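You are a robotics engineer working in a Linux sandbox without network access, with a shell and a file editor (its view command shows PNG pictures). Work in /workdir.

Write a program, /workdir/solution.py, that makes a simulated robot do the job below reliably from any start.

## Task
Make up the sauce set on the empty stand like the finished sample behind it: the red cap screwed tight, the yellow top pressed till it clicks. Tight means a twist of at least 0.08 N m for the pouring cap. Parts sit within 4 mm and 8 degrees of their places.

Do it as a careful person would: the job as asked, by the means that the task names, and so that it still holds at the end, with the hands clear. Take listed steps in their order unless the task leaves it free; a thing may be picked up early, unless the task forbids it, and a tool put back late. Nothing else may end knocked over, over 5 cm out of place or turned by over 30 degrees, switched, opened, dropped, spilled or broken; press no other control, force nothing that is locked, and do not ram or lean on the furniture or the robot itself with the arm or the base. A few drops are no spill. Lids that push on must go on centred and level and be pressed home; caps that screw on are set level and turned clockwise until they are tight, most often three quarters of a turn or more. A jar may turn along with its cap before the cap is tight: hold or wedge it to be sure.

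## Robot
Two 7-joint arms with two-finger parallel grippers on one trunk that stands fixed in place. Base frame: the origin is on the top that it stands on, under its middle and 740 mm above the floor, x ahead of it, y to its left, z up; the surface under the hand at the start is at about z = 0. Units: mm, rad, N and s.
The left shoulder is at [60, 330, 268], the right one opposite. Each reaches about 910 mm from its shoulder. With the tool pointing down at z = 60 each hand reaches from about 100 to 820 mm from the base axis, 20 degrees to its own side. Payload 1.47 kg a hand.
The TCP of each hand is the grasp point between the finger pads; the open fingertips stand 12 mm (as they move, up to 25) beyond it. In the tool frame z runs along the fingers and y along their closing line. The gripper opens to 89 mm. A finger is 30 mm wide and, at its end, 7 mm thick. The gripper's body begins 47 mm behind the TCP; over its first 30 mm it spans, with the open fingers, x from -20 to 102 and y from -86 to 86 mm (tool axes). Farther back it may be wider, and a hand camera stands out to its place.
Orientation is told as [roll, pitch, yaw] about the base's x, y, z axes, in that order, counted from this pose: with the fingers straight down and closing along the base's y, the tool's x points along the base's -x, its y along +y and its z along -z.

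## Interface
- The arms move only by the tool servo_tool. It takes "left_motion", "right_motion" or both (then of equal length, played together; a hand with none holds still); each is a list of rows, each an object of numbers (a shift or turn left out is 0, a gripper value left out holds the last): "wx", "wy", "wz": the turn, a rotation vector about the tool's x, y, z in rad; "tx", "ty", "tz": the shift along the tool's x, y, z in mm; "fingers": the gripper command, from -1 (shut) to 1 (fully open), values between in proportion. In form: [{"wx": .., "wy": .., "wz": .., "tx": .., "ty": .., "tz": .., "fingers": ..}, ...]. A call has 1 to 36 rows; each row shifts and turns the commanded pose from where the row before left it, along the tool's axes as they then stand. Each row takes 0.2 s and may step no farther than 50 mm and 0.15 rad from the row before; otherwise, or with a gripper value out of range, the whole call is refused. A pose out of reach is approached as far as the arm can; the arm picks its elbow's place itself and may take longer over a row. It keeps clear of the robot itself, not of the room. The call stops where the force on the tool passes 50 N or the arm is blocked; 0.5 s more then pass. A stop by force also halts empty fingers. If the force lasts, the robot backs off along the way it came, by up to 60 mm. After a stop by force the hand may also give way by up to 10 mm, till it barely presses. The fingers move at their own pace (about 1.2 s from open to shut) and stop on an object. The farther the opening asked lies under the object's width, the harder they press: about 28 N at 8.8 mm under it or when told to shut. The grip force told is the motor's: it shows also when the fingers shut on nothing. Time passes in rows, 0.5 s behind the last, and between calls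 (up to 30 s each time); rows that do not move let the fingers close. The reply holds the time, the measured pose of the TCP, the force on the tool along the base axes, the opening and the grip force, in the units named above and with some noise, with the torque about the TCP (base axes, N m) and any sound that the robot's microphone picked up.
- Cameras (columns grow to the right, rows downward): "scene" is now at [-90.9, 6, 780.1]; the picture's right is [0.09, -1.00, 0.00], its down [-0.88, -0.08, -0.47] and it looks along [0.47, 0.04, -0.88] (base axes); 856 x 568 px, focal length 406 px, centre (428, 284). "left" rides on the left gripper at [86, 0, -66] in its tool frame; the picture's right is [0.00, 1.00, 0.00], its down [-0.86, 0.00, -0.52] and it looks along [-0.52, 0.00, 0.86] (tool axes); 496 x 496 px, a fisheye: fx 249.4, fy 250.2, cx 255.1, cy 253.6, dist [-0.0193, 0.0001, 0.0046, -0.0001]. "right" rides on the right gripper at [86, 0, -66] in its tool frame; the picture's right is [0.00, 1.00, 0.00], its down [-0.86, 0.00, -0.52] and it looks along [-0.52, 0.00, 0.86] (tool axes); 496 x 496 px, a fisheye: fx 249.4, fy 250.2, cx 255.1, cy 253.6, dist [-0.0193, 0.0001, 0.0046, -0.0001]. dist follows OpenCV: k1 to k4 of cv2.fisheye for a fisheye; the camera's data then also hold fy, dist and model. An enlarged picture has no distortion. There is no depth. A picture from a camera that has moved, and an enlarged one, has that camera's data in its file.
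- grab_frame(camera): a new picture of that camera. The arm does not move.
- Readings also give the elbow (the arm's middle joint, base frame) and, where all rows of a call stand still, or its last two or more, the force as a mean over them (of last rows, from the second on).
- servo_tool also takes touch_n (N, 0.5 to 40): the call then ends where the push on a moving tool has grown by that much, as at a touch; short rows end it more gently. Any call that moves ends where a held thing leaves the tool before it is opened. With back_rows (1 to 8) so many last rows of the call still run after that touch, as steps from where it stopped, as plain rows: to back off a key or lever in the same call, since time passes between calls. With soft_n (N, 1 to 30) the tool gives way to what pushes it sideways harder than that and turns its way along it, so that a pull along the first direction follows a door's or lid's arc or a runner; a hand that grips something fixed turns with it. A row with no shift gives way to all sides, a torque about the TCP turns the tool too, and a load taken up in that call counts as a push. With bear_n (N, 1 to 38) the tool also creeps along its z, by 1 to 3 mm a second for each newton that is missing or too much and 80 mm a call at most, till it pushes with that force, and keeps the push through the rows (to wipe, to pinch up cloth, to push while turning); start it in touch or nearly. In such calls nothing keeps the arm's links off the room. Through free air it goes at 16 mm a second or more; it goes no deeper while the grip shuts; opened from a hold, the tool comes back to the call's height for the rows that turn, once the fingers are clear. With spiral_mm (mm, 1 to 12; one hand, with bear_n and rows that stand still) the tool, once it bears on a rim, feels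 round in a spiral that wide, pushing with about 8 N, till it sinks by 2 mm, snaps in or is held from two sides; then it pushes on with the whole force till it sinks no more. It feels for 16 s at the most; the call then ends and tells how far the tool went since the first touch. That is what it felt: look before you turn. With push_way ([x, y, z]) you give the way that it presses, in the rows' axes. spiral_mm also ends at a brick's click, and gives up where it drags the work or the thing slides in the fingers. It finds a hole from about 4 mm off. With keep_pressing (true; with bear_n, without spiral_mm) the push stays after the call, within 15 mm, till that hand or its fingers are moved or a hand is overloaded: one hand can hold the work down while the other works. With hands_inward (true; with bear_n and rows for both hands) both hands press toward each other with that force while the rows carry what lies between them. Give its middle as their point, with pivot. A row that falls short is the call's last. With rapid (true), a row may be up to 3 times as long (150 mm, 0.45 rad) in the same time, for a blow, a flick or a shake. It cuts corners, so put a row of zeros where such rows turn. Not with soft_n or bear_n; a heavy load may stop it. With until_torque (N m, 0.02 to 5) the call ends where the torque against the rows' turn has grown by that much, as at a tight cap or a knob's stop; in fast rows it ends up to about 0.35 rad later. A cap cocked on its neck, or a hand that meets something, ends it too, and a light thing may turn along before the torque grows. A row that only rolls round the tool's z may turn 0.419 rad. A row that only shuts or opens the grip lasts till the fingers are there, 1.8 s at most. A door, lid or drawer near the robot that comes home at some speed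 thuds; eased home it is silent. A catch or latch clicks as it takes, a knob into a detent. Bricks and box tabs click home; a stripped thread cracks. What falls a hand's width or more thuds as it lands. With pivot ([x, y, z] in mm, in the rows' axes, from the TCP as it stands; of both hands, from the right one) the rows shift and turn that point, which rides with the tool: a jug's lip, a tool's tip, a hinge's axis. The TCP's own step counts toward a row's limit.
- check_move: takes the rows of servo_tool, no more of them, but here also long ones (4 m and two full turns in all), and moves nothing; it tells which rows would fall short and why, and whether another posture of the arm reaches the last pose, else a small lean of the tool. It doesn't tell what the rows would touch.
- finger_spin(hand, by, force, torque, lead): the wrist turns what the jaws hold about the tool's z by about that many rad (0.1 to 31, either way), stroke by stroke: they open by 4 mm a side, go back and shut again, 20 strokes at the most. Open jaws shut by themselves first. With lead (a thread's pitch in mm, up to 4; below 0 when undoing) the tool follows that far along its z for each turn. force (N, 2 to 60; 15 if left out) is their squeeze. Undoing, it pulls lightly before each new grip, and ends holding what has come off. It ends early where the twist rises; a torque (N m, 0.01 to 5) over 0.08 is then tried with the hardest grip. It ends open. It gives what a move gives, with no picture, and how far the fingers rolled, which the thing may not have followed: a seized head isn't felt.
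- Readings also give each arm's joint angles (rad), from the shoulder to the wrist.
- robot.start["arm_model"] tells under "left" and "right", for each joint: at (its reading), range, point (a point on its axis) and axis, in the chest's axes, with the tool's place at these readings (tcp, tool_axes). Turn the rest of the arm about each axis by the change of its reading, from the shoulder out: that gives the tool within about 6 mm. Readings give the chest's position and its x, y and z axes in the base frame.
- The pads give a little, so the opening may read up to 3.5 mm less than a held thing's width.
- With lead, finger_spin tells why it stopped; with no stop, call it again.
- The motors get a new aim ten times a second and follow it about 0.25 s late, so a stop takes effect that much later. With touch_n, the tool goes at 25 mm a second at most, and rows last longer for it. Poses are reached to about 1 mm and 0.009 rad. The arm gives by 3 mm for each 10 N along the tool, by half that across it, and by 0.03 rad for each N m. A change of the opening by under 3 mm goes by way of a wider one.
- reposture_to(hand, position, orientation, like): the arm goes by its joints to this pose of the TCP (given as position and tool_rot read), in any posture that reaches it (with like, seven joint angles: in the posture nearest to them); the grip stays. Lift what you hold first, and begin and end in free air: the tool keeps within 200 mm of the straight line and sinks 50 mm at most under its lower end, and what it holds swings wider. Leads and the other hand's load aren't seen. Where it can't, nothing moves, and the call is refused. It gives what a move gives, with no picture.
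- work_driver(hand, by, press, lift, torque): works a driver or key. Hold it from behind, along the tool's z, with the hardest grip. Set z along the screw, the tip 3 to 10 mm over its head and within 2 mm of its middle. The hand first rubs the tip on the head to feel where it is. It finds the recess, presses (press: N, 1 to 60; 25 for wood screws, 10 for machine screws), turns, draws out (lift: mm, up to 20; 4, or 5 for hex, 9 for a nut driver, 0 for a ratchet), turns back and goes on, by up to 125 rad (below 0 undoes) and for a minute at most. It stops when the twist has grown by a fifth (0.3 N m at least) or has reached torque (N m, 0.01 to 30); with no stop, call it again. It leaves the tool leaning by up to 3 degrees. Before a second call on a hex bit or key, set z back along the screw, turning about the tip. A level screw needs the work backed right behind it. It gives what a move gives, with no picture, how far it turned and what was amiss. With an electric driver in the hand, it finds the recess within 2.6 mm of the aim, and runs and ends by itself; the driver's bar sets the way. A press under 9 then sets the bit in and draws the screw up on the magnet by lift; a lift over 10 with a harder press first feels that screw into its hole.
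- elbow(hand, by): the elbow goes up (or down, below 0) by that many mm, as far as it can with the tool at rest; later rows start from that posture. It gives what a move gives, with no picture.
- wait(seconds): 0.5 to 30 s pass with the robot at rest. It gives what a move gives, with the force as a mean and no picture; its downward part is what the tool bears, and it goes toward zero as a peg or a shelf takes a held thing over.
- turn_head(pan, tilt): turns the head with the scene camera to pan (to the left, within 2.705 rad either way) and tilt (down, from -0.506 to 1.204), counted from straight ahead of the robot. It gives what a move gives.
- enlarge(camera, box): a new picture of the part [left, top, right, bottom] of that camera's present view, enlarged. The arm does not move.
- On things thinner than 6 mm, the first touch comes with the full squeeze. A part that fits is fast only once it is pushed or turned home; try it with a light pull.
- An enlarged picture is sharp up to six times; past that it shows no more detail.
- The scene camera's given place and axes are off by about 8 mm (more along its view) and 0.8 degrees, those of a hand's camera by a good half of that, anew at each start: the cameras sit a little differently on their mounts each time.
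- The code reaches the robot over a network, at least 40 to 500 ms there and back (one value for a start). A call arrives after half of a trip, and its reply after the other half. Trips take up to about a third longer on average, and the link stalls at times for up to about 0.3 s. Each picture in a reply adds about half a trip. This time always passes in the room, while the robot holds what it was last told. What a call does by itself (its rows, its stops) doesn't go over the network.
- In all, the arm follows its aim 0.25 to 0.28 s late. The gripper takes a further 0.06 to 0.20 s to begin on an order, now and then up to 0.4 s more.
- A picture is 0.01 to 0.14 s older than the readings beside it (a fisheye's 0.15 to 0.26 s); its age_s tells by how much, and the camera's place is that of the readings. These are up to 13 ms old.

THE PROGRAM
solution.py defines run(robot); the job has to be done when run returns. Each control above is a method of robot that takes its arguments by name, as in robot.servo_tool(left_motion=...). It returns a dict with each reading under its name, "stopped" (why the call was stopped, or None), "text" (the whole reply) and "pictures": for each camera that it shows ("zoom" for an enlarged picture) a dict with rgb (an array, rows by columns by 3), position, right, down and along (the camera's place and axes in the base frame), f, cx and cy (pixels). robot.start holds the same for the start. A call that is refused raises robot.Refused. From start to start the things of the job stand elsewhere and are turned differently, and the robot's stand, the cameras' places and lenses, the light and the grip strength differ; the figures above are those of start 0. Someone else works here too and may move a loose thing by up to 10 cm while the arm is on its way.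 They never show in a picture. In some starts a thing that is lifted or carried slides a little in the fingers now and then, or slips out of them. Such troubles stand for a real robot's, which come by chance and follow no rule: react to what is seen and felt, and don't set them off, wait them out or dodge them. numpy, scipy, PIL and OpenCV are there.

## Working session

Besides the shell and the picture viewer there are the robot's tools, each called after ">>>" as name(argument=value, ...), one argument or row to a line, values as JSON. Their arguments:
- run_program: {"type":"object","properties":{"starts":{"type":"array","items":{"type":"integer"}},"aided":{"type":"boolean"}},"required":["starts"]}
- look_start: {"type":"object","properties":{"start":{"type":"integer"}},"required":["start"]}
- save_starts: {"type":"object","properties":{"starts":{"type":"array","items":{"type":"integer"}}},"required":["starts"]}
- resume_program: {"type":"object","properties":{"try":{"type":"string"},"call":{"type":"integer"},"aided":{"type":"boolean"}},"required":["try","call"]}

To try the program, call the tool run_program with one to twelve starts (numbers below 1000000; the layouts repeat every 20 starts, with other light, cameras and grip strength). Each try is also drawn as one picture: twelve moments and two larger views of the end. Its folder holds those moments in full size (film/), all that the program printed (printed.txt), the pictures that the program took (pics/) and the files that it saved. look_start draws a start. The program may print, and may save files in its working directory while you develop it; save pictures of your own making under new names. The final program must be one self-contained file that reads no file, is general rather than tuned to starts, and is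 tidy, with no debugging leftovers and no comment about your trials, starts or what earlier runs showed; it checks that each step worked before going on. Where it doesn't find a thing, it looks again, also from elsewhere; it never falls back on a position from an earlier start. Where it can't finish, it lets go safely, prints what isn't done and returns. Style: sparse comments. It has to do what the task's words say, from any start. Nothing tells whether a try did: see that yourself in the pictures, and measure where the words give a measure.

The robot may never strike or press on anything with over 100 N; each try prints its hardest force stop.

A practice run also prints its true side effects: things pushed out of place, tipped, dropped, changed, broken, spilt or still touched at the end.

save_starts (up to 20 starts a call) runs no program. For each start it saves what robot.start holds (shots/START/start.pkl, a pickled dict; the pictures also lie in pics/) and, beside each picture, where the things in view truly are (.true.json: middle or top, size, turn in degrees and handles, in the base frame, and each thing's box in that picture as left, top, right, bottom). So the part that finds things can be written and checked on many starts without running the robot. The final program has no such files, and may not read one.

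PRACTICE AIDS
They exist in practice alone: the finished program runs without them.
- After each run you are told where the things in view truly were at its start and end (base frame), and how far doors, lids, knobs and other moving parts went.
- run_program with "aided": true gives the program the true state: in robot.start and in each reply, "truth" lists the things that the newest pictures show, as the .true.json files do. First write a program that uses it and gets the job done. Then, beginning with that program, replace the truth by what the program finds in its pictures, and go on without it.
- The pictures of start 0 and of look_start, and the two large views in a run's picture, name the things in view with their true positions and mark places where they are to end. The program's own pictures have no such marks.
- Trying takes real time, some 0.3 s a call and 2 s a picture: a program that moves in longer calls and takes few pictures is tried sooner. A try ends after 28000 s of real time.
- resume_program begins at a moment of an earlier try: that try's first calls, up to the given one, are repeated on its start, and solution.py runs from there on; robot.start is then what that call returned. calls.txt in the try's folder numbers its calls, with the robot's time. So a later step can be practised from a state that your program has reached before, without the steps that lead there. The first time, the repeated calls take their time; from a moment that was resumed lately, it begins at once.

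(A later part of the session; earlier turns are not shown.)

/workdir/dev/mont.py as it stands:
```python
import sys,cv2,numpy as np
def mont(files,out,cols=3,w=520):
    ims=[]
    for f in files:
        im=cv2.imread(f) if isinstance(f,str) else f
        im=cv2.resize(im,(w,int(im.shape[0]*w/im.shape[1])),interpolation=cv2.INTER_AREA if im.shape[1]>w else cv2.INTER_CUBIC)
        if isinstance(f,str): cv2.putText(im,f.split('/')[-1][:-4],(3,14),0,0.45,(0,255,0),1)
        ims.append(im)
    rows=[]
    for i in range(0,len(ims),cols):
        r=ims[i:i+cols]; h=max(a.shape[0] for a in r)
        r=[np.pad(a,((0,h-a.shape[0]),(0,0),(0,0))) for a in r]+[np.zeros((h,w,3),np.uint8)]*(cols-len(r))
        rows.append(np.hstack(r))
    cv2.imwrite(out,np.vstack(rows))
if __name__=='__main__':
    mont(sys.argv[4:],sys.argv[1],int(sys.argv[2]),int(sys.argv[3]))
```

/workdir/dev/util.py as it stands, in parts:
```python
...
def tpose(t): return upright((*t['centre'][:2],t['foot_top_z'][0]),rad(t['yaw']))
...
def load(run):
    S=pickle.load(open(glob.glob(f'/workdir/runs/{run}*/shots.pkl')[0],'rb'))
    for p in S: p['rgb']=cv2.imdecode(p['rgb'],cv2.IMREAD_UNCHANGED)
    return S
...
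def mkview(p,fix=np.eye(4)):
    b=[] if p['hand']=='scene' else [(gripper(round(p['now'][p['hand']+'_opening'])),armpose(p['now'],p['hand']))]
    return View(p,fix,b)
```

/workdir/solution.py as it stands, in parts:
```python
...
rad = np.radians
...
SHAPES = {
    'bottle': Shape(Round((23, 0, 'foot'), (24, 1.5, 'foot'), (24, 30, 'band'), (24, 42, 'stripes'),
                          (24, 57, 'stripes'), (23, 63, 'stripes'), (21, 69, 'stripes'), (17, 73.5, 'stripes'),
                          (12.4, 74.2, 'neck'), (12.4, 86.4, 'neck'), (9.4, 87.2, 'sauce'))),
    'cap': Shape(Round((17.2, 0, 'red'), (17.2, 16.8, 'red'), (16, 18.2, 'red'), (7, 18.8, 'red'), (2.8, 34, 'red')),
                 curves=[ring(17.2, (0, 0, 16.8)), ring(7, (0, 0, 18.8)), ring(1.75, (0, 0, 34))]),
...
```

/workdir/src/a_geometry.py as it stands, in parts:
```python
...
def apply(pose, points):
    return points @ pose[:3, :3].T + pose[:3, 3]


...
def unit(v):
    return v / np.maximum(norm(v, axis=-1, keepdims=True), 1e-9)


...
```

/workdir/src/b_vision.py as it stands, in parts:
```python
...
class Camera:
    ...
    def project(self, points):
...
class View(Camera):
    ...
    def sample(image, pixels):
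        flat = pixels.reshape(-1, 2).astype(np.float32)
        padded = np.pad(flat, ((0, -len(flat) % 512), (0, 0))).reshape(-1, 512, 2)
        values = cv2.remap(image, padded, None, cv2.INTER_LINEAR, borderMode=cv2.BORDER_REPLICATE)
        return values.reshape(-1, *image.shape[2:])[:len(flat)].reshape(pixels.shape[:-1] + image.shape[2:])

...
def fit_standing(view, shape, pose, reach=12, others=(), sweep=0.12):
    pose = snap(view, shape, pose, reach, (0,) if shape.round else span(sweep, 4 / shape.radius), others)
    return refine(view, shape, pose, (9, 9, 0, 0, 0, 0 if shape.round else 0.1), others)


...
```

View /workdir/dev/m.png

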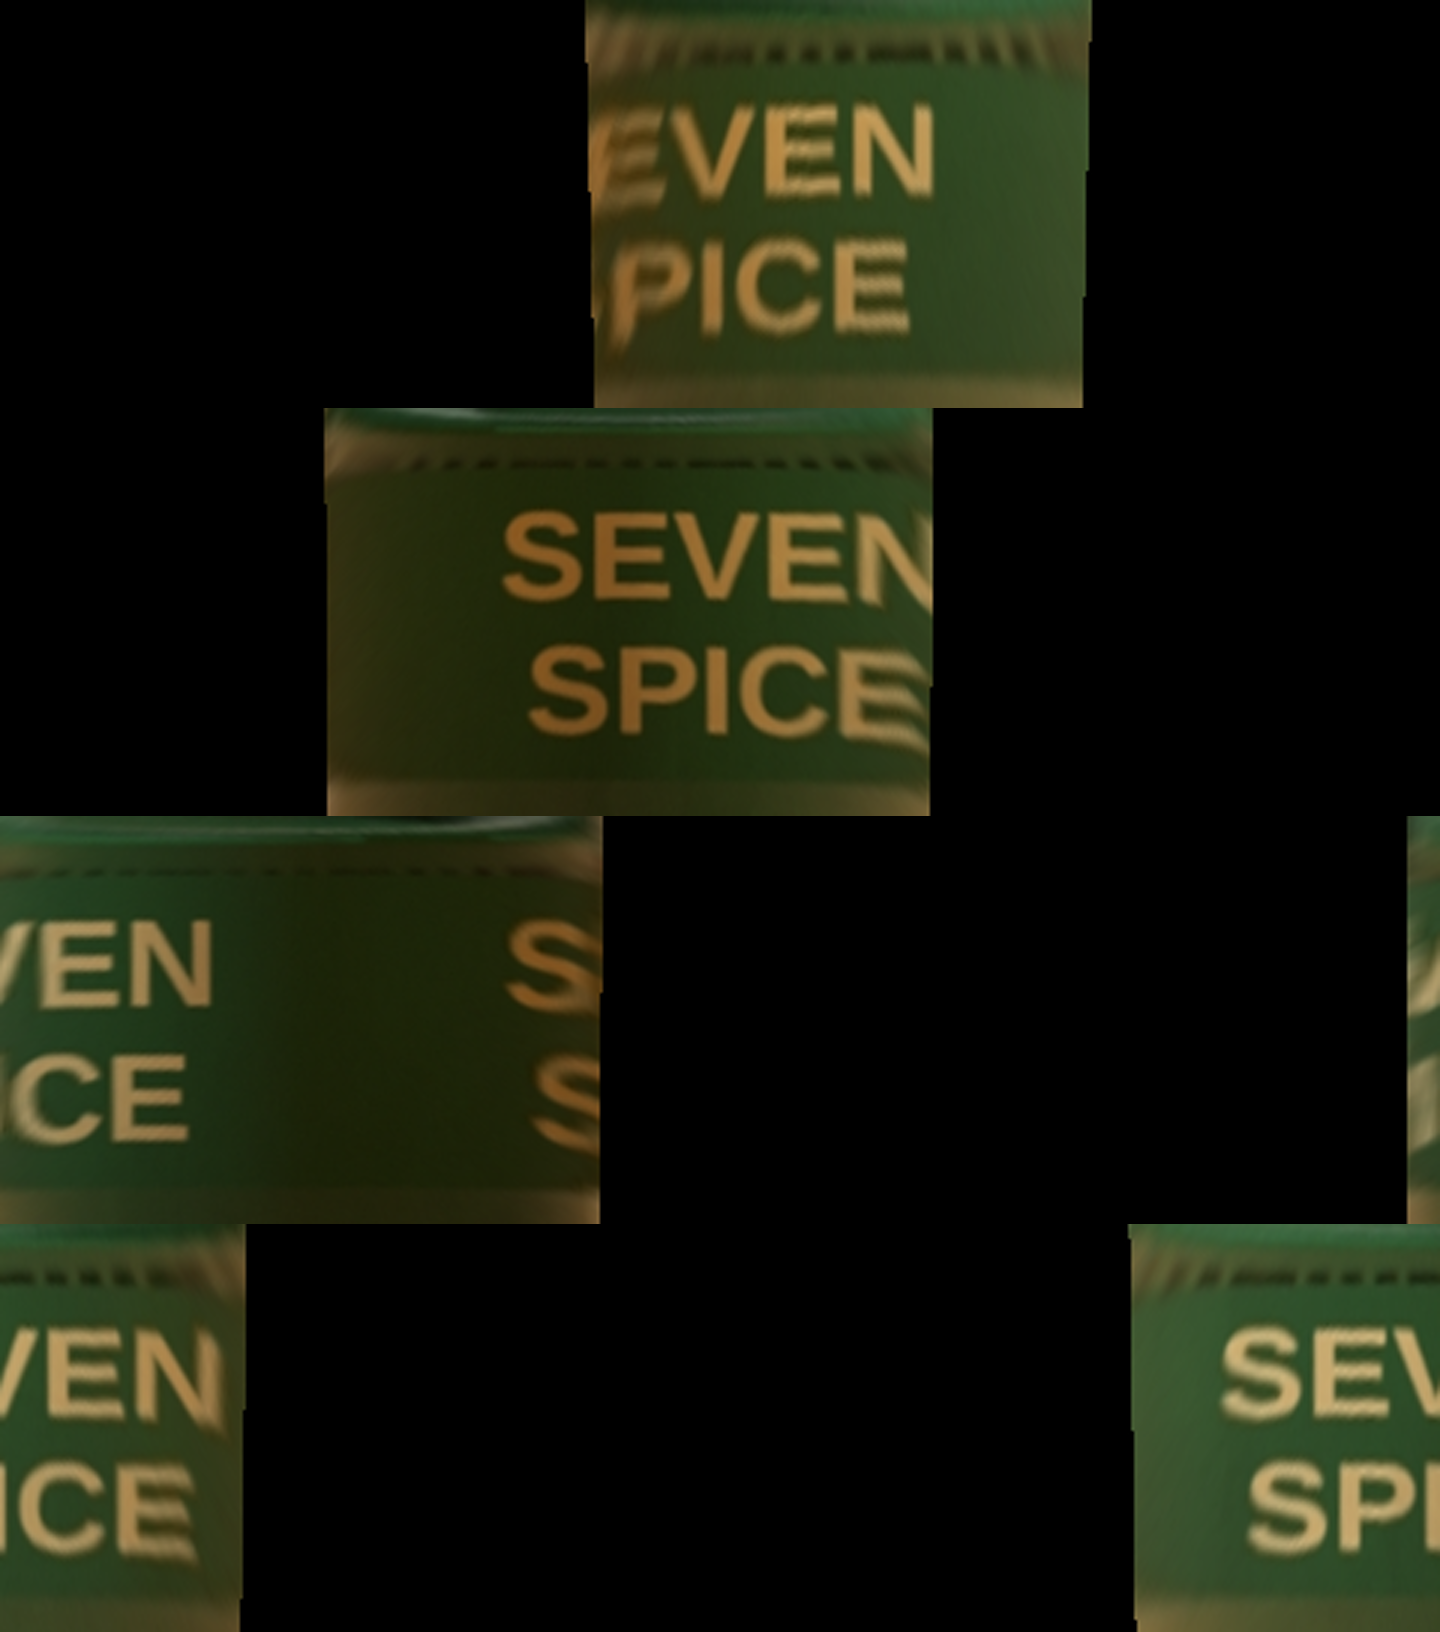

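```bash
cd /workdir && cat > dev/t14.py <<'E'
from util import *
S=load('016'); T=S[-1]['truth']; FIX=pickle.load(open('dev/fix_016.pkl','rb'))
num=np.zeros((2,180)); den=np.zeros((2,180))
for p in [p for p in S if p['tag']=='tin'][1:]:
    v=mkview(p,FIX[p['hand']]); tp=tpose(T['spice tin']); q,s=fit_standing(v,SHAPES['tin'],tp,4)
    a=rad(np.arange(360)-90.)
    for k,z0 in enumerate((41.6,30.4)):
        Z,A=np.meshgrid(z0+np.arange(-4,4.1,.5),a,indexing='ij')
        P=apply(q,np.stack([18.1*np.cos(A),18.1*np.sin(A),Z],-1)); N=np.stack([np.cos(A),np.sin(A),0*A],-1)@q[:3,:3].T
        f=(unit((v.eye-P)*[1,1,0])*N).sum(-1).mean(0); c=v.sample(v.rgb,v.project(P))+10; ink=np.log(c[...,0]/c[...,1]).mean(0)
        w=np.maximum(f-.6,0); lo=np.percentile(ink[w>0],8); ink=(ink-lo)/.55
        num[k]+=(w*ink).reshape(2,180).sum(0); den[k]+=w.reshape(2,180).sum(0)
m=num/np.maximum(den,1e-6); m=np.array([np.convolve(r,np.ones(3)/3,'same') for r in m])[:,::3]
print(m.round(1)); m=np.clip(m/np.percentile(m,98)*9,0,9).round().astype(int)
for r in m: print(''.join(map(str,r[11:50])))
E
python3 dev/t14.py
```

```text
[[ 0.2  0.2  0.2  0.2  0.2  0.2  0.2  0.2  0.2  0.1  0.   0.   0.3  0.7  0.6  0.6  0.6  0.7  0.3  0.1  0.8  0.7  0.5  0.5  0.5  0.3 -0.   0.3  0.5  0.3  0.3  0.5  0.3  0.   0.6  0.9  0.7  0.7  0.7
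   0.6  0.2  0.5  0.8  0.4  0.3  0.3  0.7  0.8  0.1 -0.  -0.   0.   0.1  0.1  0.2  0.2  0.2  0.2  0.2  0.2]
 [ 0.2  0.3  0.3  0.3  0.3  0.3  0.3  0.3  0.2  0.1  0.   0.   0.  -0.   0.2  0.6  0.7  0.6  0.6  0.7  0.4  0.   0.8  0.7  0.3  0.3  0.4  0.4  0.1  0.7  0.7  0.1  0.5  0.7  0.5  0.4  0.4  0.6  0.4
   0.2  0.8  0.8  0.6  0.6  0.6  0.5  0.  -0.  -0.   0.   0.1  0.1  0.2  0.2  0.2  0.3  0.3  0.3  0.3  0.3]]
037766731985554035335307977772694447910
000277677408833441881675456429877750000
```

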